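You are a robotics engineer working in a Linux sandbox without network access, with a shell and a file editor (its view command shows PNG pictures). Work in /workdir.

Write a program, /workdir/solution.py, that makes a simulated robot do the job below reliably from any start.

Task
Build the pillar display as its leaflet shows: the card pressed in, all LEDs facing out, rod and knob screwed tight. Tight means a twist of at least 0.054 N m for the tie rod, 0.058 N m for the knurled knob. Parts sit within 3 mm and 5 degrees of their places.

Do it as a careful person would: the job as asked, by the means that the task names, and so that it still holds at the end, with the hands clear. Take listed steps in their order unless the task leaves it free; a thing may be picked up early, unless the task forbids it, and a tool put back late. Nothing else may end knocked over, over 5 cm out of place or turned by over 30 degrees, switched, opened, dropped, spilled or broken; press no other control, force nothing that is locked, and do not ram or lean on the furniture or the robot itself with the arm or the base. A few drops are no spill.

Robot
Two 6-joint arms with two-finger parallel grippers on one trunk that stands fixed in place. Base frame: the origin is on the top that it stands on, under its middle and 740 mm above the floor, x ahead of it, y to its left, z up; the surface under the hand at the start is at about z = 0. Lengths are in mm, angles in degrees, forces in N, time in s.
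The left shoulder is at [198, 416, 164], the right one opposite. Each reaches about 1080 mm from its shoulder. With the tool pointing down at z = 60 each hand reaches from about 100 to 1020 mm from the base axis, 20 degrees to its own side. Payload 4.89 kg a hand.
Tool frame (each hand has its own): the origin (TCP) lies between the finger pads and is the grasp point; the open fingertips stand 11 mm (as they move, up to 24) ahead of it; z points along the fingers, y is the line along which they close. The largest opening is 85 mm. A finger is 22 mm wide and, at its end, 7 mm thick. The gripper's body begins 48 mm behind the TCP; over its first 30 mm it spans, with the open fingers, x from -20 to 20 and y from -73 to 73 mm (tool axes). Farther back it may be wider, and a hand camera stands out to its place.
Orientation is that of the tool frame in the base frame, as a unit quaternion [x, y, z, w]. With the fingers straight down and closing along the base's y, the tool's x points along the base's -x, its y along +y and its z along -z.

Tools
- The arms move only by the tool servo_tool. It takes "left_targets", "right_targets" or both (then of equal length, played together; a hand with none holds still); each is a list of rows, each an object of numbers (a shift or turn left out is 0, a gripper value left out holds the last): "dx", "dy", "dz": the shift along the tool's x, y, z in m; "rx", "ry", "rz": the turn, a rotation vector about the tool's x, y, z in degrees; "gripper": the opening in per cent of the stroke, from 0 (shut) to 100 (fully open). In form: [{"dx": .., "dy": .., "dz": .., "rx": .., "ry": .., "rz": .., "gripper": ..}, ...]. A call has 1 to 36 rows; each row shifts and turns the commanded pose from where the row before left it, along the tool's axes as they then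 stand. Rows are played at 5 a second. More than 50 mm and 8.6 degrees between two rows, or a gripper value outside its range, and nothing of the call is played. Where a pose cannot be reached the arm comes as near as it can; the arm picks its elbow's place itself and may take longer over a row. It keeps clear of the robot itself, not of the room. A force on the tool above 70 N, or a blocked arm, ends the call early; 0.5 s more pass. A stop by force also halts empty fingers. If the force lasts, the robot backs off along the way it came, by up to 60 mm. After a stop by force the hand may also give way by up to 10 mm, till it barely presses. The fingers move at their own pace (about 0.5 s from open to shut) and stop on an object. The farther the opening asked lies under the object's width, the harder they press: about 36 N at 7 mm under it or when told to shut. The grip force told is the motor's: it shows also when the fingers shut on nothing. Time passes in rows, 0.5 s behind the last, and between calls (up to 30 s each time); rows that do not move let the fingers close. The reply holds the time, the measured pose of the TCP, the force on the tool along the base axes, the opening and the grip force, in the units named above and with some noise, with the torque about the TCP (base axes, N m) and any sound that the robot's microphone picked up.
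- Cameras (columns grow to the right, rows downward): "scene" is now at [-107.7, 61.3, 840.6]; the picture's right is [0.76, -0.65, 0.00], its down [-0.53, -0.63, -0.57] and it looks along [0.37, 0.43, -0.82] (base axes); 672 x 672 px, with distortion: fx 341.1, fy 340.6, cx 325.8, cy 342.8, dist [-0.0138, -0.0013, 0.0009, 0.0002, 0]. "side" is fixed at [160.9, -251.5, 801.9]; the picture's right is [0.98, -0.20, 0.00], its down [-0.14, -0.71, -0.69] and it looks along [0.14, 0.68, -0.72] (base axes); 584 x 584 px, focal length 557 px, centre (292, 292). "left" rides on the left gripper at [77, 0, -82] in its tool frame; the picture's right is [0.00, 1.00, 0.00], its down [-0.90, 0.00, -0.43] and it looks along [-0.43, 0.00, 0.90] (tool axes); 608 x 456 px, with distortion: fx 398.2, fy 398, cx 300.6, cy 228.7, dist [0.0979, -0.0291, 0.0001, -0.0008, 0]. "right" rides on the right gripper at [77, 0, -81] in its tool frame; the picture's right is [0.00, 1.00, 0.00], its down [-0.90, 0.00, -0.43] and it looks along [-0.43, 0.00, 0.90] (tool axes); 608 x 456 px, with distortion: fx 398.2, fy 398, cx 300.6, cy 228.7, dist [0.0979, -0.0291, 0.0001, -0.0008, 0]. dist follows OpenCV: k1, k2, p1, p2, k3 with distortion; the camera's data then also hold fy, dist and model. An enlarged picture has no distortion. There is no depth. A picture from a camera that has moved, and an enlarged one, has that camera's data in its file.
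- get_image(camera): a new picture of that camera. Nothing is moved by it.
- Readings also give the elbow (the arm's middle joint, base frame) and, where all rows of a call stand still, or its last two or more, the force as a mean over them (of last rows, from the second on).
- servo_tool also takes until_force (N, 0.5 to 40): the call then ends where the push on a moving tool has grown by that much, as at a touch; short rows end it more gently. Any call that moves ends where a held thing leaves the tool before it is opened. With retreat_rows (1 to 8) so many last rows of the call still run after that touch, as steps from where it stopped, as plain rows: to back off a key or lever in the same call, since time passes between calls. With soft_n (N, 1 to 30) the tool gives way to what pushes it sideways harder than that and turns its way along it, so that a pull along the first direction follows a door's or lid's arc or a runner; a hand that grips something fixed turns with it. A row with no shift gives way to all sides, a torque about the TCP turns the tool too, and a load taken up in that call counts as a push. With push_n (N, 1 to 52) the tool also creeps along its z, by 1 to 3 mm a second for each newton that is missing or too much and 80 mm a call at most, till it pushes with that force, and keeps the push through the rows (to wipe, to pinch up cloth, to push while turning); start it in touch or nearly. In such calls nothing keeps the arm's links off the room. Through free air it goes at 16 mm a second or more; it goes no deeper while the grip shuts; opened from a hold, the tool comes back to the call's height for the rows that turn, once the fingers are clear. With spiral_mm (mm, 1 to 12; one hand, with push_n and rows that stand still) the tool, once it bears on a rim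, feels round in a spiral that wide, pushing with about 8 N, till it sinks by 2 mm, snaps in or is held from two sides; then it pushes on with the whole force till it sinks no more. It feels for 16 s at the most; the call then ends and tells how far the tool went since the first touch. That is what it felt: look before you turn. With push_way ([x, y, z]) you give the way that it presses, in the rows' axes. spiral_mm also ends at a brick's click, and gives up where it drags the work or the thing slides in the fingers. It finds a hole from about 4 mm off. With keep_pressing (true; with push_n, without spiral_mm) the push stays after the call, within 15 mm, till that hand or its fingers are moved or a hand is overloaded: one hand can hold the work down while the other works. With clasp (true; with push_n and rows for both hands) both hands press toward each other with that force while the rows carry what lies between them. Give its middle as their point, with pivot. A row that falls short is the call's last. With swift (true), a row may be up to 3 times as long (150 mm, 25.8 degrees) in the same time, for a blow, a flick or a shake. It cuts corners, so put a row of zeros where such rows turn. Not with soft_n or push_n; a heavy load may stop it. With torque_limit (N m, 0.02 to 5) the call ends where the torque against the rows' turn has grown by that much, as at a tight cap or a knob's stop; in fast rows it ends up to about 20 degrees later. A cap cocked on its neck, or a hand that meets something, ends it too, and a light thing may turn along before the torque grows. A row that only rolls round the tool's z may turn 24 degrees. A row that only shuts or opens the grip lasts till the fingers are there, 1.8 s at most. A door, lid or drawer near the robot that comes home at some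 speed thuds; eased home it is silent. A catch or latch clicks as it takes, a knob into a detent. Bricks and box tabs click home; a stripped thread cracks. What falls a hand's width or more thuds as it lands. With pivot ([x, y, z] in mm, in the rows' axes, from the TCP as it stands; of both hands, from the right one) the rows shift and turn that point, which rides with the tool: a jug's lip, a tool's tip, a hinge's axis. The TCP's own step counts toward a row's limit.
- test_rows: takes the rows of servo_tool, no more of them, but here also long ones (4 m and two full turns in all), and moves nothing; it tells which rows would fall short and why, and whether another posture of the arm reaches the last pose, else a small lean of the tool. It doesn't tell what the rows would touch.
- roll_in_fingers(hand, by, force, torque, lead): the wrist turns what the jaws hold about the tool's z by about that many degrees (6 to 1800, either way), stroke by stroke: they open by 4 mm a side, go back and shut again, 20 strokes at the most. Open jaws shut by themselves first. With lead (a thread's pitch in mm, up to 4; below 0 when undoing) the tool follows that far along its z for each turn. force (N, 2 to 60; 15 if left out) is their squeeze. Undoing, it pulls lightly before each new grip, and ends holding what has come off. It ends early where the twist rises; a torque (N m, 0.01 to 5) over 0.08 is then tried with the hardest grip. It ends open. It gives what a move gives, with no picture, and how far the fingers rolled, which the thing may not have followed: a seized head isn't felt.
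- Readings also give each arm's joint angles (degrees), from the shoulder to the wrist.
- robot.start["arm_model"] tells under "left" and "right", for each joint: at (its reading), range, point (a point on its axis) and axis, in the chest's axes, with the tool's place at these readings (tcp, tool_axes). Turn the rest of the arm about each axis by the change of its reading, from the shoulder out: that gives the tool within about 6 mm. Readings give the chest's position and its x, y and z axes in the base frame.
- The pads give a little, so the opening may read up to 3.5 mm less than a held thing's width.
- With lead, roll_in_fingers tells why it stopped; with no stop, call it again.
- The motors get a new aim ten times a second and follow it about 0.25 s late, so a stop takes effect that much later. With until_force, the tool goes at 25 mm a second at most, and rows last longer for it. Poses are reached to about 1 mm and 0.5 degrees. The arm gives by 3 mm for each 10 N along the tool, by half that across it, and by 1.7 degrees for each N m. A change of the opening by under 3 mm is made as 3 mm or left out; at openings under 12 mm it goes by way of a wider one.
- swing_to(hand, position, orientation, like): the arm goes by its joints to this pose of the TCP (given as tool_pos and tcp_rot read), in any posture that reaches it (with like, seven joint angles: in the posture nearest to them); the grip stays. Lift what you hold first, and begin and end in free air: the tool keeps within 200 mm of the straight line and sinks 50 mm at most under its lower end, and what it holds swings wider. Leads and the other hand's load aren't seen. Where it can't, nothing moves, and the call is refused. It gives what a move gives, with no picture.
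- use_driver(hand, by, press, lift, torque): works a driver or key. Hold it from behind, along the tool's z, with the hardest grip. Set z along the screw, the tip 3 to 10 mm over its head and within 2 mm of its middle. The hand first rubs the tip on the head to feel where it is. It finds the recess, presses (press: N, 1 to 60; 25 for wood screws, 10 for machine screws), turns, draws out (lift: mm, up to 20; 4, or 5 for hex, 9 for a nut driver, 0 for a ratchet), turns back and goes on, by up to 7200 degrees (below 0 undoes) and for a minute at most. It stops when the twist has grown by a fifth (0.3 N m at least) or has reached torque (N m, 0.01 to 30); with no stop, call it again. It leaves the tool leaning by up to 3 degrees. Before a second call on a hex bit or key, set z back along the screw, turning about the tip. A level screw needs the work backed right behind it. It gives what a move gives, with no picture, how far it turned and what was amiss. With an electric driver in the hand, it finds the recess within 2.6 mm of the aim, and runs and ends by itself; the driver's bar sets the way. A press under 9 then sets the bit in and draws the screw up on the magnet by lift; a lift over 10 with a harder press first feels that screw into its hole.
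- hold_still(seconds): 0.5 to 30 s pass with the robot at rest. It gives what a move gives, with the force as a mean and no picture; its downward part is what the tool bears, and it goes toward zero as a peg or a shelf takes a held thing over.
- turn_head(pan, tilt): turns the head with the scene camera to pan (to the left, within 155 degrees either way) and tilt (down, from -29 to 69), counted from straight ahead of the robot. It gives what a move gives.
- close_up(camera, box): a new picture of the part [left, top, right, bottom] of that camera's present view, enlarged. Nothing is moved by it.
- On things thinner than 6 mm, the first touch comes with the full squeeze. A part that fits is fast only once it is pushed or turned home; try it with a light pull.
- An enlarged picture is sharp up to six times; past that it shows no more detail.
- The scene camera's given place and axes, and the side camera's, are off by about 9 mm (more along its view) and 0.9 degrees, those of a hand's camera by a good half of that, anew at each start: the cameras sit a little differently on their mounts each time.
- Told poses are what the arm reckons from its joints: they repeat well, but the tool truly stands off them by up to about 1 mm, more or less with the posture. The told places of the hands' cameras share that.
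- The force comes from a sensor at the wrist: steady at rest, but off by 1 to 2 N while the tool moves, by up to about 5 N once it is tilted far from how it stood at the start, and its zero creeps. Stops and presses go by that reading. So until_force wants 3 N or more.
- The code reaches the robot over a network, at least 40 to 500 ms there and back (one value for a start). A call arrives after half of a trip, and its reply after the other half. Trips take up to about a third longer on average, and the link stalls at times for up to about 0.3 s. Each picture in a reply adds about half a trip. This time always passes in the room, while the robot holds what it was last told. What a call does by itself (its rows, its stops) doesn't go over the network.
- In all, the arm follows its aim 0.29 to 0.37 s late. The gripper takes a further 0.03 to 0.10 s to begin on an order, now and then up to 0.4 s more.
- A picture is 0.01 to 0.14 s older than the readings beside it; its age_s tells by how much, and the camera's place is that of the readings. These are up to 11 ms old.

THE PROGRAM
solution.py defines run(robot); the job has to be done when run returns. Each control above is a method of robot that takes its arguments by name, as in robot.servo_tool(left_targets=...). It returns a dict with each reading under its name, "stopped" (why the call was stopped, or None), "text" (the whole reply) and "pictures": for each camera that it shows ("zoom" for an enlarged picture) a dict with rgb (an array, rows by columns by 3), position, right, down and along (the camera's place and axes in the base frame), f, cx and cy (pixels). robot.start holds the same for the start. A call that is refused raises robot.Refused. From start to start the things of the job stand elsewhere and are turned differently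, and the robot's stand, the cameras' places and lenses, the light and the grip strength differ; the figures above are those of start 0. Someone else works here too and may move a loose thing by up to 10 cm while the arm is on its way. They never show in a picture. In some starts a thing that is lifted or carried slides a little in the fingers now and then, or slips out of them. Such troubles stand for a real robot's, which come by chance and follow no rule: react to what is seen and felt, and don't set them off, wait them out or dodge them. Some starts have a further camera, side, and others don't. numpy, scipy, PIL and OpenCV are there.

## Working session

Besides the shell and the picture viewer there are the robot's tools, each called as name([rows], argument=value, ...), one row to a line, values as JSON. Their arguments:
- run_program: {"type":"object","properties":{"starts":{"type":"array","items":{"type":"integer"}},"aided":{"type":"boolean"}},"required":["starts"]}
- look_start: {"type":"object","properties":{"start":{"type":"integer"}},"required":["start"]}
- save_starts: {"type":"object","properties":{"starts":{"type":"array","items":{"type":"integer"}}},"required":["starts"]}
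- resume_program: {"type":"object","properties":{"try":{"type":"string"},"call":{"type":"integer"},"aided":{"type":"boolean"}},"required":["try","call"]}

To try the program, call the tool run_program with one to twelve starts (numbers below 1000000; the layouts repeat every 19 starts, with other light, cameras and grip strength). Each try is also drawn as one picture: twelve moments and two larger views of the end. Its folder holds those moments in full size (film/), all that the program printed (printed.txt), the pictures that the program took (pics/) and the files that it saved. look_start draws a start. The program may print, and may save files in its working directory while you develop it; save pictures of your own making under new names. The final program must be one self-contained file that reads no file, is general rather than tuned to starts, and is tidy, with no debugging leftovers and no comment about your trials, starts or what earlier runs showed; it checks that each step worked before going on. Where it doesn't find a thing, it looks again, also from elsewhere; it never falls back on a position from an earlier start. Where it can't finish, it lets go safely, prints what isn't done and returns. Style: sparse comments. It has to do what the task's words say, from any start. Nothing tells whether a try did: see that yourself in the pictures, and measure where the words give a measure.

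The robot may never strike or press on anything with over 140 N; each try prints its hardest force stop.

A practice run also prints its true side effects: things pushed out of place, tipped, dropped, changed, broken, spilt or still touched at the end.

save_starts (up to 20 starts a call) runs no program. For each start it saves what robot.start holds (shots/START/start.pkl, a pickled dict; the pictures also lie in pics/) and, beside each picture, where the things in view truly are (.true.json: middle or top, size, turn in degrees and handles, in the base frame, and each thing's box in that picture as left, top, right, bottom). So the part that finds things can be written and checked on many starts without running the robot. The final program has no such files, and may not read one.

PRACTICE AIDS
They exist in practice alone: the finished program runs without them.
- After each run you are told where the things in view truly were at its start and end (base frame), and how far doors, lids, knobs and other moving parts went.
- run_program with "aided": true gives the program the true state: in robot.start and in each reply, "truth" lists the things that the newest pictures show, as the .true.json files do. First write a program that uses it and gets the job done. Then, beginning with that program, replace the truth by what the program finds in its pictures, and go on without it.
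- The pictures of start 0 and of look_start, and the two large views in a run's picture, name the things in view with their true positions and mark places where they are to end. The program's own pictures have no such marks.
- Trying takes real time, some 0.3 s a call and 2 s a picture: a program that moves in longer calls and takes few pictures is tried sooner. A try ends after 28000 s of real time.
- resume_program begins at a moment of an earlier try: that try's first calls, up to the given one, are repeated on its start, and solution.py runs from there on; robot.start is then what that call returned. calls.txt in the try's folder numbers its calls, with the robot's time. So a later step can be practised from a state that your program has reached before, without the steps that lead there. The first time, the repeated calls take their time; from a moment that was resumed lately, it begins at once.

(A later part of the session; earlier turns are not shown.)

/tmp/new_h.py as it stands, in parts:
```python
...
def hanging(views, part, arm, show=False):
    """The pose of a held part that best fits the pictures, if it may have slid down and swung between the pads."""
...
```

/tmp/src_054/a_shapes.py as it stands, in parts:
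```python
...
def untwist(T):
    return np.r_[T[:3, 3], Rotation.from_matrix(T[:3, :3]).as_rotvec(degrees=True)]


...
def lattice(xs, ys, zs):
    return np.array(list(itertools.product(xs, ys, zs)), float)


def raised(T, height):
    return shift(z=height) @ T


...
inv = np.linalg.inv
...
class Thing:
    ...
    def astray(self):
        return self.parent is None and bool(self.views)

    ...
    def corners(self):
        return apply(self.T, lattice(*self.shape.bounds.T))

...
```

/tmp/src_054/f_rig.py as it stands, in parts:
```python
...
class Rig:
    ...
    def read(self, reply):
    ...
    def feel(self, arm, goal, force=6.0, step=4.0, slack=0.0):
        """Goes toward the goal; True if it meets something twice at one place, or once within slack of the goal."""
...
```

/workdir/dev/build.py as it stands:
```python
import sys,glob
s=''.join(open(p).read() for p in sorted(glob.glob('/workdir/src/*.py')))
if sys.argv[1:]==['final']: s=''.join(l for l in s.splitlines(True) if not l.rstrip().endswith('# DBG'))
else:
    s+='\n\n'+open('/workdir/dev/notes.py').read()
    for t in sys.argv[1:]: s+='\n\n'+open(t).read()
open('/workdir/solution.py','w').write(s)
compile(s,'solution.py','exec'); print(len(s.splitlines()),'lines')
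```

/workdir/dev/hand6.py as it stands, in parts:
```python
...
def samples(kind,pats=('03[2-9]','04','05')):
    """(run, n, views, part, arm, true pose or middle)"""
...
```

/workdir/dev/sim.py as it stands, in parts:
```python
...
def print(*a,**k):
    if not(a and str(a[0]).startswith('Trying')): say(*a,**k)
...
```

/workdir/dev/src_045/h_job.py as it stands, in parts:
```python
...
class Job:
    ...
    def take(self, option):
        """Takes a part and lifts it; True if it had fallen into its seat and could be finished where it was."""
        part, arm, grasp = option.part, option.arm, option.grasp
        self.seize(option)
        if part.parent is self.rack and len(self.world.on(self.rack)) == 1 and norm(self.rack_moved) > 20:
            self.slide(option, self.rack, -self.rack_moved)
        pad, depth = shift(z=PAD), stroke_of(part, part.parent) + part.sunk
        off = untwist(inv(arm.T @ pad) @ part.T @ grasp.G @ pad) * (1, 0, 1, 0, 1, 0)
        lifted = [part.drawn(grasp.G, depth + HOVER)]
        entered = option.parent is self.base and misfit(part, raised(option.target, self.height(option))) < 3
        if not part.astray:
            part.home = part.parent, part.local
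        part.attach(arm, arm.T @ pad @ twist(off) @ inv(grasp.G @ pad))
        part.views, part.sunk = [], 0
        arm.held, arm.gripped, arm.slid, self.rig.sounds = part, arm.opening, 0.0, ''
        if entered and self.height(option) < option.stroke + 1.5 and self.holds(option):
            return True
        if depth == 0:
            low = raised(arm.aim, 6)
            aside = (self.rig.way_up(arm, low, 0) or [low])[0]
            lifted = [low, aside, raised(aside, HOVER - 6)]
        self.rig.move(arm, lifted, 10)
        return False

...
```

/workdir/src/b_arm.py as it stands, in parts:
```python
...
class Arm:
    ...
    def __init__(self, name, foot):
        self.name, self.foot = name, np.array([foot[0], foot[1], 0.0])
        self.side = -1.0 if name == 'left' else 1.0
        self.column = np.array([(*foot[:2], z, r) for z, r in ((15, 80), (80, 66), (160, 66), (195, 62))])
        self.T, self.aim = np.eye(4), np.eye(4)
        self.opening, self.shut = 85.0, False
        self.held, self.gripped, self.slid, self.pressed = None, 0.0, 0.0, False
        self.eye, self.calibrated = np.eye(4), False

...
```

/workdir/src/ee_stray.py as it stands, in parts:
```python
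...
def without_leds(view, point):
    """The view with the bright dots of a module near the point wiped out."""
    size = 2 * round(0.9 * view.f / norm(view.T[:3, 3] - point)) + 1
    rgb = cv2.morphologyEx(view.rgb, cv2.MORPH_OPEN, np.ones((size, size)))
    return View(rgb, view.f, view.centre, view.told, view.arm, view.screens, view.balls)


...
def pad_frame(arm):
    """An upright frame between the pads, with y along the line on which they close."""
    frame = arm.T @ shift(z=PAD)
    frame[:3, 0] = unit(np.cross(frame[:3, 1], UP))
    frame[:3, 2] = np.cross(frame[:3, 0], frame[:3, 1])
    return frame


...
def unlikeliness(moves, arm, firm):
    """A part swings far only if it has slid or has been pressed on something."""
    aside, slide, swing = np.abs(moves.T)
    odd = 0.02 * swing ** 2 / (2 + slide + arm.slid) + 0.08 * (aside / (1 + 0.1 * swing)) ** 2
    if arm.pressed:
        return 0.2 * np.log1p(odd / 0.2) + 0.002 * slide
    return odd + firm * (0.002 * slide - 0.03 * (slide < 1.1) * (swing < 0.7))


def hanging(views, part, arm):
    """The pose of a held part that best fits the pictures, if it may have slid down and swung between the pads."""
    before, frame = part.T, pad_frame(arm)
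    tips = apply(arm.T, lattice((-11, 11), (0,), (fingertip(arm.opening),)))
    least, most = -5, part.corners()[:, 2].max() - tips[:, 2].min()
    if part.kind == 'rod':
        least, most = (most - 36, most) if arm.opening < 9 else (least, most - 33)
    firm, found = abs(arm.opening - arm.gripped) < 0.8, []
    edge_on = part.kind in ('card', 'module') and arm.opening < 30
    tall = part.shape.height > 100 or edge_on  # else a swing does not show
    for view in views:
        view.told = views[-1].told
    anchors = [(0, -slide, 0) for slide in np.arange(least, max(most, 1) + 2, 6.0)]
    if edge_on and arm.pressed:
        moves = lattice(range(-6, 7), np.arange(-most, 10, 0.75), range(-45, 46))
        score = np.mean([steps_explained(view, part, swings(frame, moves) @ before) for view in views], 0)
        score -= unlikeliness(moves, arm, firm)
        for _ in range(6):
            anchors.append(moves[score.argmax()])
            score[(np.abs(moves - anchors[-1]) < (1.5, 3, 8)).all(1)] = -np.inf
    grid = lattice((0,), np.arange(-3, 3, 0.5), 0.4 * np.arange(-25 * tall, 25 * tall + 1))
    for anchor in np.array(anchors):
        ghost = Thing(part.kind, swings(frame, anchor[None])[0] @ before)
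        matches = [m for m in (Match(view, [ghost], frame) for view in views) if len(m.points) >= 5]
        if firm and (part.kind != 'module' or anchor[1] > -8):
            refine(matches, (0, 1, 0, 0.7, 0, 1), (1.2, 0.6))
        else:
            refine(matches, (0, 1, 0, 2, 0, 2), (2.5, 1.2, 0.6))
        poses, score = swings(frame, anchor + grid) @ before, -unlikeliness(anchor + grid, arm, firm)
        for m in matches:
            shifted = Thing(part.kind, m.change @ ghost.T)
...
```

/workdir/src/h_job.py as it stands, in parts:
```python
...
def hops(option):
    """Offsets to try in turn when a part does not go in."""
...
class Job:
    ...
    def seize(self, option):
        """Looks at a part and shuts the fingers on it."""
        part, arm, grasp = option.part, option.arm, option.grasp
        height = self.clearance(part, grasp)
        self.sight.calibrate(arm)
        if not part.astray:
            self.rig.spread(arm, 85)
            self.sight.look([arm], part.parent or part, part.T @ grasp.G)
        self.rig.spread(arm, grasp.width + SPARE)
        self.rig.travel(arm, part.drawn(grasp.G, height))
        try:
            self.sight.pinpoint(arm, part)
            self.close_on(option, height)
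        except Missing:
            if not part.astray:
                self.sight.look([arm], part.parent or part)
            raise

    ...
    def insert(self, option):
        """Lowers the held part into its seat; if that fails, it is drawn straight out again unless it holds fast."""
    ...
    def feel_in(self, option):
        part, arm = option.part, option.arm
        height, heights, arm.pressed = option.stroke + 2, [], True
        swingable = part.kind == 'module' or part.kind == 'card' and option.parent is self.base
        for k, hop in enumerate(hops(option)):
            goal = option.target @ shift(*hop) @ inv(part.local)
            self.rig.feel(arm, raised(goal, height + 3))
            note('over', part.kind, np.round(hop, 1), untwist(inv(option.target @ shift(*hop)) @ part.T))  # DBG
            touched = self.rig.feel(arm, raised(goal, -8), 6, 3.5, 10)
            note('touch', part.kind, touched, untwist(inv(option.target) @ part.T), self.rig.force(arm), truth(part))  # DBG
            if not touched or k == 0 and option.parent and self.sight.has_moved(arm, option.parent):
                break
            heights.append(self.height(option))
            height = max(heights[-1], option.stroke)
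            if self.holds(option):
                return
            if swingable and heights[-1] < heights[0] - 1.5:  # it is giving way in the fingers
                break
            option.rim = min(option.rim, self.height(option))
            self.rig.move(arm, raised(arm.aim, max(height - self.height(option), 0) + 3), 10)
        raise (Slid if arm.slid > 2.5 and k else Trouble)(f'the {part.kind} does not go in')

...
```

```bash
cd /workdir && cp -r src /tmp/src_057 && cat > /tmp/e1.py <<'EOF'
import sys; sys.path.insert(0,'dev'); from ed import *
import re,glob
for f in glob.glob('src/*.py'):
    s=open(f).read(); t=s.replace('arm.pressed','arm.unsure').replace('self.pressed','self.unsure')
    if t!=s: open(f,'w').write(t)
sub('ee','"""A part swings far only if it has slid or has been pressed on something."""','"""A part hangs far askew only if it has slid, has been pressed on something or was taken up astray."""')
sub('ee',"least, most = -5, part.corners()","least, most = -5 - arm.slid * arm.unsure, part.corners()")
sub('ee',"""    anchors = [(0, -slide, 0) for slide in np.arange(least, max(most, 1) + 2, 6.0)]
    if edge_on and arm.unsure:
        moves = lattice(range(-6, 7), np.arange(-most, 10, 0.75), range(-45, 46))""",
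"""    if part.kind == 'module' and not edge_on:
        views = [without_leds(view, frame[:3, 3]) for view in views]
    anchors = [(0, -slide, 0) for slide in np.arange(least, max(most, 1) + 2, 6.0)]
    if edge_on and arm.unsure:
        moves = lattice(range(-6, 7), np.arange(-most, 5 - least, 0.75), range(-45, 46))""")
sub('ee',"""            score[(np.abs(moves - anchors[-1]) < (1.5, 3, 8)).all(1)] = -np.inf
""","""            score[(np.abs(moves - anchors[-1]) < (1.5, 3, 8)).all(1)] = -np.inf
    elif tall and arm.unsure:
        anchors += [(0, z, a) for _, z, _ in anchors for a in (-36, -18, 18, 36)]
""")
sub('h',"""        if not part.astray:
            part.home = part.parent, part.local
""","""        arm.unsure = part.astray
        if not part.astray:
            part.home = part.parent, part.local
""")
sub('h',"arm.held, arm.gripped, arm.slid, arm.unsure, self.rig.sounds = part, arm.opening, 0.0, False, ''","arm.held, arm.gripped, arm.slid, self.rig.sounds = part, arm.opening, 0.0, ''")
sub('h',"touched = self.rig.feel(arm, raised(goal, -8), 6, 3.5, 10)","touched = self.rig.feel(arm, raised(goal, -8 - spare), 6, 3.5, 10 + spare)")
sub('h',"""        for k, hop in enumerate(hops(option)):
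""","""        spare = arm.slid * (option.parent is None)
        for k, hop in enumerate(hops(option)):
""")
EOF
python3 /tmp/e1.py && python3 dev/build.py && grep -n "def astray" -A6 src/a_shapes.py && cat dev/hand6.py && sed -n '/def seating/,/def /p' src/c_plan.py
```

```text
2883 lines
193:    def astray(self):
194-        return self.parent is None and bool(self.views)
195-
196-    @property
197-    def upright(self):
198-        return self.T[2, 2] > 0.85
199-
import sys,re; sys.path.insert(0,'/workdir/dev')
from lib import *
WIDTH={'module':13.2,'post':14.7,'rod':12.1,'card':6.8,'knob':27.5}
BAD={('044_start100',n) for n in (60,61,97,98)}
def samples(kind,pats=('03[2-9]','04','05')):
    """(run, n, views, part, arm, true pose or middle)"""
    for pat in pats:
      for d in sorted(glob.glob(f'/workdir/runs/{pat}*')):
        run=d.split('/')[-1]
        if not glob.glob(d+'/log.txt'): continue
        L=[l for l in open(d+'/log.txt') if l.split()[1:3]==['hand',kind]]
        for i,l in enumerate(L):
            w=l.split(); n=int(w[-1][1:])
            B=[np.array([float(x) for x in b.split()]) for b in re.findall(r'\[([^\]]*)\]',l)]
            try: v,th,ch,dd=shot(run+'/../'+run,n)
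            except Exception as e: continue
            if not ch or not dd.get('extra') or 'opening' not in dd['extra']: continue
            part=ch[0]; arm=v.arm; arm.held=part; arm.opening=dd['extra']['opening']; arm.gripped=dd['extra']['gripped']
            views=[v]
            if w[3]=='2': views=[shot(run+'/../'+run,int(L[i-1].split()[-1][1:]))[0],v]
            if run<'035': part.attach(arm,part.T@inv(twist(B[0])))
            if run<'035': arm.gripped=WIDTH[kind]
            if run=='044_start100' and n in (63,100): continue
            T=part.T if (run,n) in BAD else part.T@twist(B[0])
            mid=part.shape.bounds.mean(0); true=apply(T,mid+(B[1] if 'TRUE [' in l else 0))
            yield run,n,views,part,arm,T,true,'TRUE [' in l
if __name__=='__main__':
    for kind in sys.argv[1].split(','):
        N=0;t0=time.time()
        for run,n,views,part,arm,T,true,aided in samples(kind,*([sys.argv[2].split(',')] if len(sys.argv)>2 else [])):
            got=hanging(views,part,arm); N+=1
            e=(true-apply(got,part.shape.bounds.mean(0)))@got[:3,:3]
            if max(abs(e[0]),abs(e[2]))>2.5: print(run,n,kind,aided,'got',untwist(inv(part.T)@got),'err',e,'logged',untwist(inv(part.T)@T)[[0,2,4]],flush=True)
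        print(kind,N,f'{(time.time()-t0)/max(N,1):.2f}s')
    def seating(self, part, arm, grasp, parent, seats, extra=0.0):
        """The best of the seats for a part in this grasp, or None."""
        frame, stroke = np.eye(4) if parent is None else parent.T, stroke_of(part, parent)
        G = inv(part.local) if part.parent is arm else grasp.G
        strokes = [[raised(frame @ S @ G, h) for h in rises(stroke + HOVER)] for S in seats]
        if part.shape.rounds and parent and parent.kind == 'base':
            strokes = [poses + [frame @ S @ turn(z=-a) @ G for a in FIRST_TURN] for poses, S in zip(strokes, seats)]
        costs = extra + self.rate(arm, strokes, grasp.width + LOOSE, [part])
        if costs.min() < np.inf:
            under, load = [part, parent] + (self.world.on(parent) if parent else []), part_balls(part.shape, inv(G))
            costs += crowding(self.world.room(arm, [s[2] for s in strokes], grasp.width, under, load))
        if costs.min() < np.inf:
            return Option(costs.min(), part, arm, grasp, parent, seats[costs.argmin()])

    def picks(self, part, *sets):
```

```bash
cd /workdir && cat > /tmp/c8.py <<'EOF'
import sys,os; sys.path.insert(0,'/workdir/dev')
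from hand6 import *
kind=sys.argv[1]; pats=sys.argv[2].split(',') if len(sys.argv)>2 else ('03[4-9]','04','05')
N=0; t0=time.time(); bad=0
for run,n,views,part,arm,T,true,aided in samples(kind,pats):
    if run=='057_start145' and n>69: continue
    arm.slid=0; arm.unsure=True
    got=hanging(views,part,arm); f=pad_frame(arm); N+=1
    d=untwist(inv(f)@got@inv(T)@f)[[0,2,4]]
    if np.abs(d).max()>2:
        bad+=1
        print(run,n,len(views),f'open {arm.opening:.0f}',untwist(inv(f)@got@inv(part.T)@f)[[0,2,4]],'logged',untwist(inv(f)@T@inv(part.T)@f)[[0,2,4]],flush=True)
    if time.time()-t0>500: break
print(kind,N,bad,f'{(time.time()-t0)/N:.2f}s')
EOF
export OMP_NUM_THREADS=1 OPENBLAS_NUM_THREADS=1
(python3 /tmp/c8.py post 05 > /tmp/o1.txt 2>&1 &) ; python3 /tmp/c8.py rod 04,05 > /tmp/o2.txt 2>&1; sleep 1; cat /tmp/o1.txt /tmp/o2.txt
```

```text
040_start78 32 1 open 12 [  0.11 -21.26   3.69] logged [-0.03 -3.75  2.31]
040_start78 33 2 open 12 [ -0.3  -18.09  -0.72] logged [ 0.05 -3.7   2.25]
045_start58 25 2 open 5 [ -0.02 -39.23   2.21] logged [ -1.36 -37.04   1.95]
053_start124 20 1 open 12 [0.02 6.07 0.5 ] logged [-0.01  0.58 -0.49]
054_start131 56 1 open 12 [0.02 4.81 0.14] logged [ 0.01  0.72 -0.66]
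056_start131 17 1 open 12 [0.09 5.23 0.69] logged [-0.02  0.54 -0.47]
056_start131 19 1 open 12 [0.08 5.23 1.11] logged [ 0.07 -0.19 -0.01]
057_start143 23 1 open 12 [-0.07  4.55  1.03] logged [ 0.09 -0.37  0.22]
rod 164 8 1.02s
```

```bash
cd /workdir && sleep 240; cat /tmp/o1.txt; grep -n "^TOPS\|^TURNS\|^SAG\|^HOVER\|^ORDER" src/*.py
```

```text
post 376 0 0.94s
src/a_shapes.py:170:TURNS = {'card': (0,), 'post': range(0, 360, 90), 'module': (0,), 'cap': range(0, 360, 90),
src/a_shapes.py:172:ORDER = ('card', 'rod') + ('post',) * 4 + ('module',) * 4 + ('cap', 'knob')
src/b_arm.py:6:SAG = 24.0  # how far a part may slide in the fingers and still be held
src/b_arm.py:7:HOVER = SAG + 8
src/e_find.py:8:TOPS = {'base': (34, 65, 65, 'dark', (0, 90, 180, 270)), 'holder': (28, 80, 55, 'light', (0, 180)),
```

```bash
cd /workdir && cat > /tmp/e2.py <<'EOF'
import sys; sys.path.insert(0,'dev'); from ed import *
sub('ee',"    elif tall and arm.unsure:\n","    elif part.kind == 'module' and arm.unsure:\n")
sub('h',"        arm.unsure = part.astray\n","        arm.unsure = part.astray and part.kind in ('card', 'module')\n")
EOF
python3 /tmp/e2.py && python3 dev/build.py
export OMP_NUM_THREADS=1 OPENBLAS_NUM_THREADS=1
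(python3 /tmp/c8.py card 04,05 > /tmp/o1.txt 2>&1 &) ; python3 /tmp/c8.py module 057,056,055,054,053 > /tmp/o2.txt 2>&1; sleep 1; cat /tmp/o1.txt /tmp/o2.txt
```

```text
2883 lines
043_start58 30 1 open 40 [ 0.   -3.11 -0.  ] logged [  0.47 -10.92  -2.93]
043_start58 31 2 open 40 [ 0.   -2.13  0.  ] logged [-0.37  0.29  3.99]
043_start58 40 1 open 40 [ 0.   -0.17  0.  ] logged [-0.43  1.1   4.98]
043_start58 41 2 open 40 [ 0.   -0.17  0.  ] logged [-0.52  1.14  5.13]
043_start71 27 2 open 40 [-0.   -0.19 -0.  ] logged [0.3  0.56 2.25]
043_start78 20 1 open 40 [ 0.    0.16 -0.  ] logged [ 0.1  -0.57  2.46]
043_start78 21 2 open 40 [-0.    0.17 -0.  ] logged [ 0.17 -0.66  2.4 ]
043_start78 23 2 open 26 [ -0.06  -4.74 -10.08] logged [-0.01 -3.83 -1.98]
050_start105 19 1 open 7 [-1.78  2.63  7.54] logged [0.5  2.45 5.34]
050_start105 20 2 open 7 [-1.71  2.57  7.57] logged [ 0.25 -0.16  0.7 ]
050_start105 25 1 open 7 [ 4.79 10.91 17.05] logged [-0.25  5.09 -2.51]
050_start105 26 2 open 7 [ 5.39 10.01 24.57] logged [-0.4   5.24 -2.62]
050_start105 28 1 open 7 [ 5.86  3.19 22.83] logged [-0.03 -1.2   0.08]
050_start105 31 1 open 7 [  5.07   6.45 -16.86] logged [-0.29  5.34 -3.72]
050_start105 32 2 open 7 [  5.06   6.45 -17.07] logged [-0.    3.43  1.45]
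050_start105 41 2 open 7 [0.   6.51 6.89] logged [0.24 4.32 1.94]
050_start105 44 1 open 7 [-0.88  1.88  2.66] logged [ 0.05 -1.28 -2.78]
050_start105 45 2 open 7 [-0.94  2.7   2.07] logged [ 0.13 -2.11 -0.53]
052_start116 13 1 open 7 [-0.03  0.41  0.99] logged [ 0.19  0.6  -1.56]
052_start120 14 1 open 7 [0.17 0.49 1.61] logged [ 0.1   1.06 -0.58]
052_start120 17 2 open 7 [ 0.28 -0.72  1.85] logged [ 0.39 -0.55 -0.29]
054_start130 15 1 open 7 [-0.06 -0.47  1.8 ] logged [-0.04 -0.04 -0.25]
054_start131 13 1 open 7 [ 0.18 -8.05  5.76] logged [-0.03 -6.88  0.47]
054_start131 14 2 open 7 [ 0.25 -8.11  5.62] logged [-0.32 -6.36  1.24]
054_start131 17 1 open 7 [ 3.03 -1.79 15.85] logged [ 0.06  1.32 -1.09]
054_start131 18 2 open 7 [ 3.99 -3.29 17.27] logged [ 0.23  1.06 -0.7 ]
054_start131 21 1 open 7 [ 3.07 -2.88 20.48] logged [ 0.07 -0.24 -0.48]
054_start131 24 1 open 7 [ 4.87 -5.57 22.24] logged [-0.08  0.71 -0.4 ]
054_start131 27 1 open 7 [ 4.92 -5.6  24.38] logged [-0.27  1.16  0.43]
054_start131 30 1 open 7 [ 4.99 -5.97 25.46] logged [-0.24  1.06  0.4 ]
054_start131 33 1 open 7 [  5.98 -13.5   26.92] logged [ 0.01 -3.87 -0.41]
054_start131 34 2 open 7 [  5.97 -13.61  26.91] logged [-0.02 -3.89 -0.56]
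054_start131 37 1 open 7 [ 5.98 -3.7  32.87] logged [ 0.05 -0.11  0.5 ]
054_start132 12 1 open 7 [-0.09 -0.39  1.99] logged [ 0.3  -0.01 -0.36]
card 205 34 0.72s
057_start142 70 1 open 13 [ 0.07  2.81 -0.84] logged [-0.01  0.8  -0.15]
057_start144 65 1 open 13 [-1.13  2.92  4.03] logged [0.12 0.81 0.43]
057_start145 66 1 open 67 [ -0.04 -15.59  14.46] logged [  0.18 -41.9    3.4 ]
057_start145 67 2 open 67 [  0.05 -10.89  16.73] logged [  0.3  -41.96   3.28]
057_start145 69 1 open 67 [0.01 3.75 1.49] logged [0.01 0.08 0.29]
055_start139 72 1 open 13 [-0.6   1.58  2.58] logged [-0.14  0.74  0.07]
055_start139 74 1 open 13 [0.01 0.1  2.09] logged [ 0.06  0.09 -0.37]
054_start130 63 1 open 13 [-1.34  1.59  2.68] logged [-0.06 -0.54 -0.39]
054_start130 71 1 open 13 [ -0.06 -13.54   2.54] logged [  1.51 -15.91  -4.81]
054_start130 72 2 open 13 [  0.59 -14.76   1.85] logged [  1.68 -15.97  -5.14]
054_start130 86 2 open 13 [-1.08  2.19  2.12] logged [-0.47  1.14 -0.49]
054_start130 88 1 open 13 [-0.13  0.07  2.53] logged [-0.08  0.14  0.42]
054_start132 60 2 open 13 [-0.17  2.2   0.61] logged [ 0.28 -0.06  0.15]
053_start122 71 1 open 13 [-0.94  1.82  2.96] logged [-0.03  0.2   0.88]
053_start122 72 2 open 13 [-0.94  1.79  2.96] logged [-0.43  0.91  0.69]
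053_start122 74 1 open 13 [-0.11  0.25  2.57] logged [-0.12  0.44  0.27]
053_start124 63 1 open 13 [-1.08  2.03  3.95] logged [-0.34  2.1  -1.68]
053_start124 64 2 open 13 [-1.07  2.05  3.95] logged [ 0.02  0.06 -1.66]
module 254 18 1.32s
```

```bash
cd /workdir && grep -n "def laid_flat" -A12 src/*.py; grep -n "def lying" -A10 src/*.py; grep -n "def misfit" -A10 src/*.py; grep -h "^[0-9]* found " runs/05*/log.txt | cut -c1-150 | head -50
```

```text
src/a_shapes.py:230:def laid_flat(part, T):
src/a_shapes.py-231-    """The pose nearest to T in which a part lies flat on the table."""
src/a_shapes.py-232-    place = flat(*apply(T, (0, 0, part.shape.height / 2))[:2], math.degrees(math.atan2(T[0, 2], -T[1, 2])))
src/a_shapes.py-233-    return min((place @ rest for rest in lying(part)), key=lambda rest: gap(rest, T)[1])
src/a_shapes.py-234-
src/a_shapes.py-235-
src/a_shapes.py-236-def stock(holder, rack):
src/a_shapes.py-237-    """The parts as they come, standing in the two holders."""
src/a_shapes.py-238-    parts = [Thing('card', shift(55, 32, 4), holder), Thing('rod', shift(54, -33, 4), holder)]
src/a_shapes.py-239-    parts += [Thing('post', shift(x, y, 4), holder) for x, y in POST_HOLES]
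src/a_shapes.py-240-    return parts + [Thing('module', shift(0, y, 4), rack) for y in RACK_SLOTS]
src/a_shapes.py-241-
src/a_shapes.py-242-
src/a_shapes.py:217:def lying(part):
src/a_shapes.py-218-    """The poses in which a part lies flat on the table, with its middle over the origin."""
src/a_shapes.py-219-    high = part.shape.bounds[1]
src/a_shapes.py-220-    return [shift(z=high[1]) @ turn(x=90) @ turn(z=a) @ shift(z=-high[2] / 2)
src/a_shapes.py-221-            for a in range(0, 360, 90 if high[0] == high[1] else 180)]
src/a_shapes.py-222-
src/a_shapes.py-223-
src/a_shapes.py-224-def misfit(part, T):
src/a_shapes.py-225-    """How far a part's outermost points are from where they would be at pose T."""
src/a_shapes.py-226-    points = lattice(*part.shape.bounds.T) * ((0, 0, 1) if part.shape.rounds else 1)
src/a_shapes.py-227-    return norm(apply(part.T, points) - apply(T, points)).max()
src/a_shapes.py:224:def misfit(part, T):
src/a_shapes.py-225-    """How far a part's outermost points are from where they would be at pose T."""
src/a_shapes.py-226-    points = lattice(*part.shape.bounds.T) * ((0, 0, 1) if part.shape.rounds else 1)
src/a_shapes.py-227-    return norm(apply(part.T, points) - apply(T, points)).max()
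src/a_shapes.py-228-
src/a_shapes.py-229-
src/a_shapes.py-230-def laid_flat(part, T):
src/a_shapes.py-231-    """The pose nearest to T in which a part lies flat on the table."""
src/a_shapes.py-232-    place = flat(*apply(T, (0, 0, part.shape.height / 2))[:2], math.degrees(math.atan2(T[0, 2], -T[1, 2])))
src/a_shapes.py-233-    return min((place @ rest for rest in lying(part)), key=lambda rest: gap(rest, T)[1])
src/a_shapes.py-234-
562 found card None True 0 [319.65 480.94  43.85 -95.24 -22.13  20.09] 
645 found card None True 0 [420.54 519.91   3.5  -90.     0.71  -0.71] 
788 found module None True 0 [ 337.23  172.82   19.19   12.14 -109.45 -137.79] 
880 found module None True 0 [ 287.67  764.97    6.5    -0.75  126.94 -126.94] 
1120 found module None True 0 [290.52 648.55   0.17  -0.07  -0.1  179.31] 
1276 found cap None False 0 [ 374.56  114.34    0.     -0.     -0.   -102.96] 
1371 found knob None True 0 [286.58 129.12  14.03  52.5  -89.8  -90.65] 
1056 found knob None False 0 [162.84 -29.7    0.     0.     0.   -35.6 ] 
1192 found knob None False 0 [174.86 -73.56   0.     0.     0.   -43.33] 
1037 found cap None False 0 [ 158.74 -114.8     0.      0.      0.     11.01] 
223 found card holder False 0 [285.81 216.74   4.15  -0.82   0.98 -90.91] 
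297 found card holder False 0 [366.33 618.87   4.21   0.59   0.41  65.81] 
494 found post holder False 0 [345.51 439.73   5.11  -0.15   0.28 163.05] 
645 found post holder False 0 [406.68 422.4    5.03  -0.17   0.31 163.2 ] 
638 found module None True 0 [ 208.44 -237.63   15.9    35.23  -85.95 -117.07] 
780 found module None True 0 [376.9  324.99  -0.05   0.12  -0.18 178.81] 
275 found card holder False 0 [ 285.28   74.18    4.13    0.56   -2.19 -129.74] 
848 found module rack False 0 [ 258.97 -217.82    4.07   -0.02    0.17 -103.88] 
955 found card None True 0 [474.19 212.55  26.31  50.59  43.99 -87.52] 
712 found module rack False 0 [ 328.31 -251.26    4.47    0.31   -0.52  -82.91] 
790 found module rack False 0 [ 327.45 -249.73    4.49    0.02   -0.31  -82.12] 
961 found cap None False 0 [ 370.77 -371.55    0.      0.      0.    -84.98] 
792 found module None True 24 [297.9  279.52  20.9  -12.35  -1.99 -94.66] 
```

```bash
cd /workdir && cat > /tmp/e3.py <<'EOF'
import sys; sys.path.insert(0,'dev'); from ed import *
sub('h',"        arm.unsure = part.astray and part.kind in ('card', 'module')\n","        arm.unsure = part.leaning\n")
sub('a',"""    @property
    def upright(self):
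""","""    @property
    def leaning(self):
        return np.abs(self.T[2, :3]).max() < 0.995

    @property
    def upright(self):
""")
sub('ee',"or was taken up astray.","or was leaning when taken.")
EOF
python3 /tmp/e3.py && python3 dev/build.py
cat > /tmp/c9.py <<'EOF'
import sys,os; sys.path.insert(0,'/workdir/dev')
from hand6 import *
for run,n,views,part,arm,T,true,aided in samples('module',('057_start145',)):
    if n<69: continue
    arm.slid=42; arm.unsure=True; t0=time.time()
    got=hanging(views,part,arm); f=pad_frame(arm)
    print(run,n,len(views),f'open {arm.opening:.0f}',untwist(inv(f)@got@inv(part.T)@f)[[0,2,4]],time.time()-t0,flush=True)
EOF
export OMP_NUM_THREADS=1 OPENBLAS_NUM_THREADS=1; python3 /tmp/c9.py; cat /tmp/h1.py
```

```text
2887 lines
057_start145 69 1 open 67 [ 0.   46.57 17.98] 1.4796669483184814
057_start145 71 1 open 67 [ 0.   47.44 18.02] 1.344266653060913
057_start145 72 1 open 67 [ 0.   46.9  17.63] 1.3853199481964111
057_start145 73 1 open 67 [ 0.  47.5 18. ] 1.3743047714233398
057_start145 75 1 open 67 [-0.   47.48 18.  ] 1.2898902893066406
057_start145 76 1 open 67 [ 0.01 46.86 17.64] 1.389049768447876
057_start145 77 1 open 67 [ 0.   46.96 17.61] 1.3497905731201172
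057_start145 79 1 open 67 [ 0.   47.44 18.01] 1.2272820472717285
import sys; sys.path.insert(0,'/workdir/dev')
from lib import *
run='057_start145'
def load(n):
    v,th,ch,d=shot(run,n)
    views=[View(w['rgb'],w['f'],w['centre'],w['T'],None,w['screens'],w['balls']) for w in d['more']]
    return views,th,d
ims=[]
for n in (57,59):
    views,th,d=load(n); T0=d['pose']; part=Thing('module',T0)
    H=Hunt(views,part,T0[:2,3],th,[])
    print(n,len(views),untwist(T0),H.settle(T0)[0])
    R=[]
    for a in range(-40,41,5):
        top=shift(z=120)
        s,T=H.settle(T0@top@turn(x=a)@inv(top)); R.append((s,T))
        print('  ',a,f'{s:.2f}',untwist(T),f'{H.outline_score(T):.2f} {H.colour_score(T[None],H.screens)[0]:.2f}')
    T=max(R,key=lambda r:r[0])[1]
    for v in views[:3]:
        im=lines(v,apply(T0,part.shape.edges),col=(255,0,255)); im=lines(v,apply(T,part.shape.edges),img=im)
        ims.append(cv2.resize(im,(560,420)))
Image.fromarray(np.vstack([np.hstack(ims[:3]),np.hstack(ims[3:6])])).save('/tmp/a.png')
```

```bash
cd /workdir && cat dev/resume.py; grep -n "dropped\|found\|hunt" runs/057_start145/log.txt | cut -c1-160; grep -n " 7[0-9][0-9]\.\| 6[89][0-9]\." runs/057_start145/calls.txt | cut -c1-120 | head -60
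```

```text
_run=run
def run(robot):
    robot.start.setdefault('pictures',{})
    robot.start['pictures']['scene']=robot.get_image(camera='scene')['pictures']['scene']
    _run(robot)
130:674 dropped module [269.13 303.43 216.34]
145:792 found module None True 24 [297.9  279.52  20.9  -12.35  -1.99 -94.66] 
218:218 681.4 s servo_tool
219:219 681.9 s close_up
220:220 687.6 s servo_tool
221:221 688.1 s close_up
222:222 692.0 s servo_tool
223:223 692.4 s close_up
224:224 695.6 s servo_tool
225:225 696.0 s close_up
226:226 715.5 s servo_tool
227:227 716.0 s close_up
228:228 722.1 s servo_tool
229:229 722.6 s close_up
230:230 726.7 s servo_tool
231:231 727.2 s close_up
232:232 747.4 s servo_tool
233:233 747.8 s close_up
234:234 752.1 s servo_tool
235:235 752.5 s close_up
236:236 758.3 s servo_tool
237:237 758.8 s close_up
238:238 761.9 s servo_tool
239:239 762.4 s close_up
240:240 781.0 s servo_tool
241:241 781.6 s close_up
242:242 785.4 s servo_tool
243:243 785.9 s close_up
244:244 792.0 s servo_tool
245:245 792.5 s close_up
```

run_program(starts=[145,146,147,148,149,150])

```text
start 145: the program ran to its end; ended at 1249 s after 396 calls; force stops 0; side effects: none; picture: runs/058_start145/film.png
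truly, at the start (base frame, mm): pillar base middle [404.0, 484.0, 21.0], turned 161.0 degrees; corner post middle [322.0, 741.0, 75.0], turned -85.0 degrees; corner post middle [326.0, 686.0, 75.0], turned -85.0 degrees; corner post middle [386.0, 746.0, 75.0], turned -85.0 degrees; corner post middle [390.0, 692.0, 75.0], turned -85.0 degrees; narrow led module middle [256.0, 305.0, 64.0], turned -94.0 degrees; narrow led module middle [309.0, 301.0, 64.0], turned -94.0 degrees; narrow led module middle [363.0, 298.0, 64.0], turned -94.0 degrees; narrow led module middle [417.0, 294.0, 64.0], turned -94.0 degrees; pillar cap middle [558.0, 236.0, 13.0], turned -104.0 degrees; player card middle [395.0, 637.0, 34.0], turned -85.0 degrees; tie rod middle [328.0, 633.0, 83.0], turned -85.0 degrees; knurled knob middle [227.0, 392.0, 9.0], turned -148.0 degrees; carrying handle middle [471.0, -70.0, 26.0], turned -90.0 degrees; side lock middle [409.0, -38.0, 16.0], turned -90.0 degrees; lock holder middle [435.0, -70.0, 7.0], turned -90.0 degrees
truly, at the end (base frame, mm): pillar base middle [404.0, 484.0, 21.0], turned 161.0 degrees; corner post middle [381.0, 532.0, 85.0], turned -109.0 degrees; corner post middle [452.0, 507.0, 85.0], turned -109.0 degrees; corner post middle [428.0, 437.0, 85.0], turned 161.0 degrees; corner post middle [357.0, 461.0, 85.0], turned -109.0 degrees; narrow led module middle [416.0, 520.0, 94.0], turned 160.0 degrees; narrow led module middle [440.0, 472.0, 94.0], turned 72.0 degrees; narrow led module middle [393.0, 449.0, 94.0], turned -19.0 degrees; narrow led module middle [369.0, 497.0, 94.0], turned -109.0 degrees; pillar cap middle [405.0, 485.0, 161.0], turned -19.0 degrees; player card middle [399.0, 468.0, 65.0],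 turned 160.0 degrees; tie rod middle [404.0, 484.0, 105.0], turned -108.0 degrees; knurled knob middle [404.0, 484.0, 183.0], turned -132.0 degrees; pillar leaflet middle [625.0, 555.0, 133.0], turned -90.0 degrees; module holder middle [351.0, 299.0, 14.0], turned -93.0 degrees; post holder middle [359.0, 689.0, 14.0], turned -85.0 degrees
Trying again: the module has slid in the fingers.
Trying again: the cap stands otherwise than it was thought to.
The pillar display is built.

start 146: the program ran to its end; ended at 967 s after 331 calls; force stops 0; side effects: none; picture: runs/058_start146/film.png
truly, at the start (base frame, mm): pillar base middle [210.0, 121.0, 21.0], turned -27.0 degrees; corner post middle [395.0, 304.0, 75.0], turned -89.0 degrees; corner post middle [396.0, 249.0, 75.0], turned -89.0 degrees; corner post middle [459.0, 305.0, 75.0], turned -89.0 degrees; corner post middle [460.0, 250.0, 75.0], turned -89.0 degrees; narrow led module middle [303.0, -74.0, 64.0], turned -87.0 degrees; narrow led module middle [357.0, -71.0, 64.0], turned -87.0 degrees; narrow led module middle [411.0, -68.0, 64.0], turned -87.0 degrees; narrow led module middle [465.0, -65.0, 64.0], turned -87.0 degrees; pillar cap middle [197.0, -219.0, 13.0], turned -175.0 degrees; player card middle [462.0, 195.0, 34.0], turned -89.0 degrees; tie rod middle [395.0, 195.0, 83.0], turned -89.0 degrees; knurled knob middle [454.0, 117.0, 9.0], turned 18.0 degrees; module holder middle [384.0, -70.0, 14.0], turned -87.0 degrees; pillar leaflet middle [622.0, 137.0, 133.0], turned -91.0 degrees; post holder middle [428.0, 249.0, 14.0], turned -89.0 degrees
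truly, at the end (base frame, mm): pillar base middle [210.0, 121.0, 21.0], turned -27.0 degrees; corner post middle [260.0, 136.0, 85.0], turned -117.0 degrees; corner post middle [225.0, 70.0, 85.0], turned -117.0 degrees; corner post middle [159.0, 104.0, 85.0], turned -119.0 degrees; corner post middle [194.0, 171.0, 85.0], turned -117.0 degrees; narrow led module middle [192.0, 87.0, 94.0], turned -27.0 degrees; narrow led module middle [243.0, 103.0, 94.0], turned 62.0 degrees; narrow led module middle [227.0, 154.0, 94.0], turned 152.0 degrees; narrow led module middle [177.0, 138.0, 94.0], turned -117.0 degrees; pillar cap middle [209.0, 120.0, 161.0], turned -117.0 degrees; player card middle [217.0, 136.0, 65.0], turned -28.0 degrees; tie rod middle [210.0, 121.0, 105.0], turned -65.0 degrees; knurled knob middle [210.0, 121.0, 183.0], turned -45.0 degrees; post holder middle [429.0, 249.0, 14.0], turned -89.0 degrees; module holder middle [384.0, -70.0, 14.0], turned -87.0 degrees; pillar leaflet middle [622.0, 137.0, 133.0], turned -91.0 degrees
The pillar display is built.

start 147: the program ran to its end; ended at 940 s after 342 calls; force stops 0; side effects: none; picture: runs/058_start147/film.png
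truly, at the start (base frame, mm): pillar base middle [218.0, 65.0, 21.0], turned -93.0 degrees; corner post middle [197.0, 319.0, 75.0], turned -77.0 degrees; corner post middle [209.0, 266.0, 75.0], turned -77.0 degrees; corner post middle [259.0, 334.0, 75.0], turned -77.0 degrees; corner post middle [271.0, 280.0, 75.0], turned -77.0 degrees; narrow led module middle [132.0, -146.0, 64.0], turned -64.0 degrees; narrow led module middle [181.0, -122.0, 64.0], turned -64.0 degrees; narrow led module middle [229.0, -98.0, 64.0], turned -64.0 degrees; narrow led module middle [278.0, -74.0, 64.0], turned -64.0 degrees; pillar cap middle [174.0, -307.0, 13.0], turned 175.0 degrees; player card middle [284.0, 227.0, 34.0], turned -77.0 degrees; tie rod middle [218.0, 213.0, 83.0], turned -77.0 degrees; knurled knob middle [364.0, -294.0, 9.0], turned 134.0 degrees; pillar leaflet middle [475.0, 24.0, 133.0], turned -97.0 degrees; carrying handle middle [421.0, -470.0, 26.0], turned -90.0 degrees; side lock middle [359.0, -438.0, 16.0], turned -90.0 degrees
truly, at the end (base frame, mm): pillar base middle [218.0, 65.0, 21.0], turned -93.0 degrees; corner post middle [257.0, 101.0, 85.0], turned -3.0 degrees; corner post middle [179.0, 29.0, 85.0], turned -93.0 degrees; corner post middle [254.0, 26.0, 85.0], turned -93.0 degrees; corner post middle [182.0, 104.0, 85.0], turned -93.0 degrees; narrow led module middle [217.0, 27.0, 94.0], turned -3.0 degrees; narrow led module middle [181.0, 67.0, 94.0], turned -93.0 degrees; narrow led module middle [256.0, 63.0, 94.0], turned 87.0 degrees; narrow led module middle [220.0, 103.0, 94.0], turned 177.0 degrees; pillar cap middle [218.0, 65.0, 161.0], turned -93.0 degrees; player card middle [235.0, 64.0, 65.0], turned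 -93.0 degrees; tie rod middle [218.0, 65.0, 105.0], turned -94.0 degrees; knurled knob middle [218.0, 65.0, 183.0], turned 92.0 degrees; module holder middle [205.0, -110.0, 14.0], turned -64.0 degrees; pillar leaflet middle [475.0, 24.0, 133.0], turned -97.0 degrees; post holder middle [241.0, 273.0, 14.0], turned -77.0 degrees
Trying again: the cap has to be looked at again.
The pillar display is built.

start 148: the program ran to its end; ended at 1033 s after 386 calls; force stops 0; side effects: none; picture: runs/058_start148/film.png
truly, at the start (base frame, mm): pillar base middle [246.0, 572.0, 21.0], turned -99.0 degrees; corner post middle [366.0, 701.0, 75.0], turned -72.0 degrees; corner post middle [383.0, 648.0, 75.0], turned -72.0 degrees; corner post middle [427.0, 721.0, 75.0], turned -72.0 degrees; corner post middle [444.0, 668.0, 75.0], turned -72.0 degrees; narrow led module middle [206.0, 362.0, 64.0], turned -76.0 degrees; narrow led module middle [259.0, 376.0, 64.0], turned -76.0 degrees; narrow led module middle [311.0, 389.0, 64.0], turned -76.0 degrees; narrow led module middle [364.0, 402.0, 64.0], turned -76.0 degrees; pillar cap middle [408.0, 227.0, 13.0], turned -96.0 degrees; player card middle [461.0, 616.0, 34.0], turned -72.0 degrees; tie rod middle [397.0, 597.0, 83.0], turned -72.0 degrees; knurled knob middle [471.0, 500.0, 9.0], turned -40.0 degrees; carrying handle middle [471.0, -70.0, 26.0], turned -90.0 degrees; side lock middle [409.0, -38.0, 16.0], turned -90.0 degrees; lock holder middle [435.0, -70.0, 7.0], turned -90.0 degrees
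truly, at the end (base frame, mm): pillar base middle [270.0, 588.0, 21.0], turned -99.0 degrees; corner post middle [313.0, 620.0, 85.0], turned -10.0 degrees; corner post middle [302.0, 546.0, 85.0], turned -10.0 degrees; corner post middle [239.0, 631.0, 85.0], turned 171.0 degrees; corner post middle [228.0, 557.0, 85.0], turned -98.0 degrees; narrow led module middle [277.0, 626.0, 94.0], turned 171.0 degrees; narrow led module middle [308.0, 583.0, 94.0], turned 82.0 degrees; narrow led module middle [265.0, 551.0, 94.0], turned -8.0 degrees; narrow led module middle [234.0, 593.0, 94.0], turned -99.0 degrees; pillar cap middle [271.0, 588.0, 161.0], turned -8.0 degrees; player card middle [287.0, 586.0, 65.0], turned -98.0 degrees; tie rod middle [270.0, 588.0, 105.0], turned -50.0 degrees; knurled knob middle [270.0, 588.0, 183.0], turned -19.0 degrees; post holder middle [413.0, 658.0, 14.0], turned -72.0 degrees; module holder middle [282.0, 379.0, 14.0], turned -75.0 degrees; locating pin middle [258.0, -126.0, 20.0], turned -90.0 degrees
The pillar display is built.

start 149: the program ran to its end; ended at 1312 s after 365 calls; force stops 0; side effects: none; picture: runs/058_start149/film.png
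truly, at the start (base frame, mm): pillar base middle [252.0, -52.0, 21.0], turned 79.0 degrees; corner post middle [307.0, 201.0, 75.0], turned -130.0 degrees; corner post middle [272.0, 159.0, 75.0], turned -130.0 degrees; corner post middle [356.0, 160.0, 75.0], turned -130.0 degrees; corner post middle [321.0, 118.0, 75.0], turned -130.0 degrees; narrow led module middle [206.0, -206.0, 64.0], turned -104.0 degrees; narrow led module middle [259.0, -219.0, 64.0], turned -104.0 degrees; narrow led module middle [311.0, -232.0, 64.0], turned -104.0 degrees; narrow led module middle [364.0, -245.0, 64.0], turned -104.0 degrees; pillar cap middle [414.0, -379.0, 13.0], turned -179.0 degrees; player card middle [286.0, 76.0, 34.0], turned -130.0 degrees; tie rod middle [235.0, 120.0, 83.0], turned -130.0 degrees; knurled knob middle [371.0, -75.0, 9.0], turned -19.0 degrees; pillar leaflet middle [536.0, 0.0, 133.0], turned -89.0 degrees; carrying handle middle [421.0, -570.0, 26.0], turned -90.0 degrees; side lock middle [359.0, -538.0, 16.0], turned -90.0 degrees
truly, at the end (base frame, mm): pillar base middle [252.0, -52.0, 21.0], turned 79.0 degrees; corner post middle [307.0, 201.0, 75.0], turned -130.0 degrees; corner post middle [272.0, 159.0, 75.0], turned -130.0 degrees; corner post middle [356.0, 160.0, 75.0], turned -130.0 degrees; corner post middle [321.0, 118.0, 75.0], turned -130.0 degrees; narrow led module middle [206.0, -206.0, 64.0], turned -104.0 degrees; narrow led module middle [259.0, -219.0, 64.0], turned -104.0 degrees; narrow led module middle [311.0, -232.0, 64.0], turned -104.0 degrees; narrow led module middle [364.0, -245.0, 64.0], turned -104.0 degrees; pillar cap middle [414.0, -379.0, 13.0], turned -179.0 degrees; player card middle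 [223.0, -183.0, 48.0], turned 166.0 degrees; tie rod middle [236.0, 120.0, 83.0], turned -130.0 degrees; knurled knob middle [371.0, -75.0, 9.0], turned -19.0 degrees; module holder middle [285.0, -226.0, 14.0], turned -104.0 degrees; pillar leaflet middle [536.0, 0.0, 133.0], turned -89.0 degrees; post holder middle [297.0, 138.0, 14.0], turned -130.0 degrees
Trying again: the rack stands otherwise than it was thought to.
Trying again: the card left the fingers.
Trying again: the card could not be taken where it lay.
Trying again: the card could not be taken where it lay.
Trying again: the card could not be taken where it lay.
Trying again: the card could not be taken where it lay.
Trying again: the card could not be taken where it lay.
Trying again: the card could not be taken where it lay.
Trying again: the card could not be taken where it lay.
Stopped: the fallen card was not found. Not done: card, tie rod, corner post, corner post, corner post, corner post, LED module, LED module, LED module, LED module, cap, knob

start 150: the program ran to its end; ended at 990 s after 343 calls; force stops 0; side effects: none; picture: runs/058_start150/film.png
truly, at the start (base frame, mm): pillar base middle [229.0, 222.0, 21.0], turned -39.0 degrees; corner post middle [422.0, 313.0, 75.0], turned -101.0 degrees; corner post middle [412.0, 258.0, 75.0], turned -101.0 degrees; corner post middle [485.0, 301.0, 75.0], turned -101.0 degrees; corner post middle [475.0, 247.0, 75.0], turned -101.0 degrees; narrow led module middle [200.0, 36.0, 64.0], turned -84.0 degrees; narrow led module middle [254.0, 42.0, 64.0], turned -84.0 degrees; narrow led module middle [308.0, 48.0, 64.0], turned -84.0 degrees; narrow led module middle [362.0, 54.0, 64.0], turned -84.0 degrees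; pillar cap middle [449.0, -213.0, 13.0], turned -63.0 degrees; player card middle [465.0, 192.0, 34.0], turned -101.0 degrees; tie rod middle [399.0, 207.0, 83.0], turned -101.0 degrees; knurled knob middle [234.0, -83.0, 9.0], turned 17.0 degrees; pillar leaflet middle [624.0, 140.0, 133.0], turned -90.0 degrees; post holder middle [443.0, 253.0, 14.0], turned -101.0 degrees; carrying handle middle [471.0, -420.0, 26.0], turned -90.0 degrees
truly, at the end (base frame, mm): pillar base middle [229.0, 222.0, 21.0], turned -39.0 degrees; corner post middle [282.0, 228.0, 85.0], turned -128.0 degrees; corner post middle [235.0, 169.0, 85.0], turned -128.0 degrees; corner post middle [224.0, 275.0, 85.0], turned -128.0 degrees; corner post middle [177.0, 216.0, 85.0], turned -128.0 degrees; narrow led module middle [259.0, 198.0, 94.0], turned 52.0 degrees; narrow led module middle [206.0, 192.0, 94.0], turned -39.0 degrees; narrow led module middle [252.0, 252.0, 94.0], turned 141.0 degrees; narrow led module middle [200.0, 246.0, 94.0], turned -129.0 degrees; pillar cap middle [230.0, 222.0, 161.0], turned 51.0 degrees; player card middle [241.0, 235.0, 65.0], turned -39.0 degrees; tie rod middle [229.0, 222.0, 105.0], turned -32.0 degrees; knurled knob middle [229.0, 222.0, 182.0], turned 74.0 degrees; module holder middle [281.0, 45.0, 14.0], turned -84.0 degrees; post holder middle [444.0, 253.0, 14.0], turned -101.0 degrees; pillar leaflet middle [624.0, 140.0, 133.0], turned -90.0 degrees
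Trying again: the knob has to be looked at again.
The pillar display is built.
```

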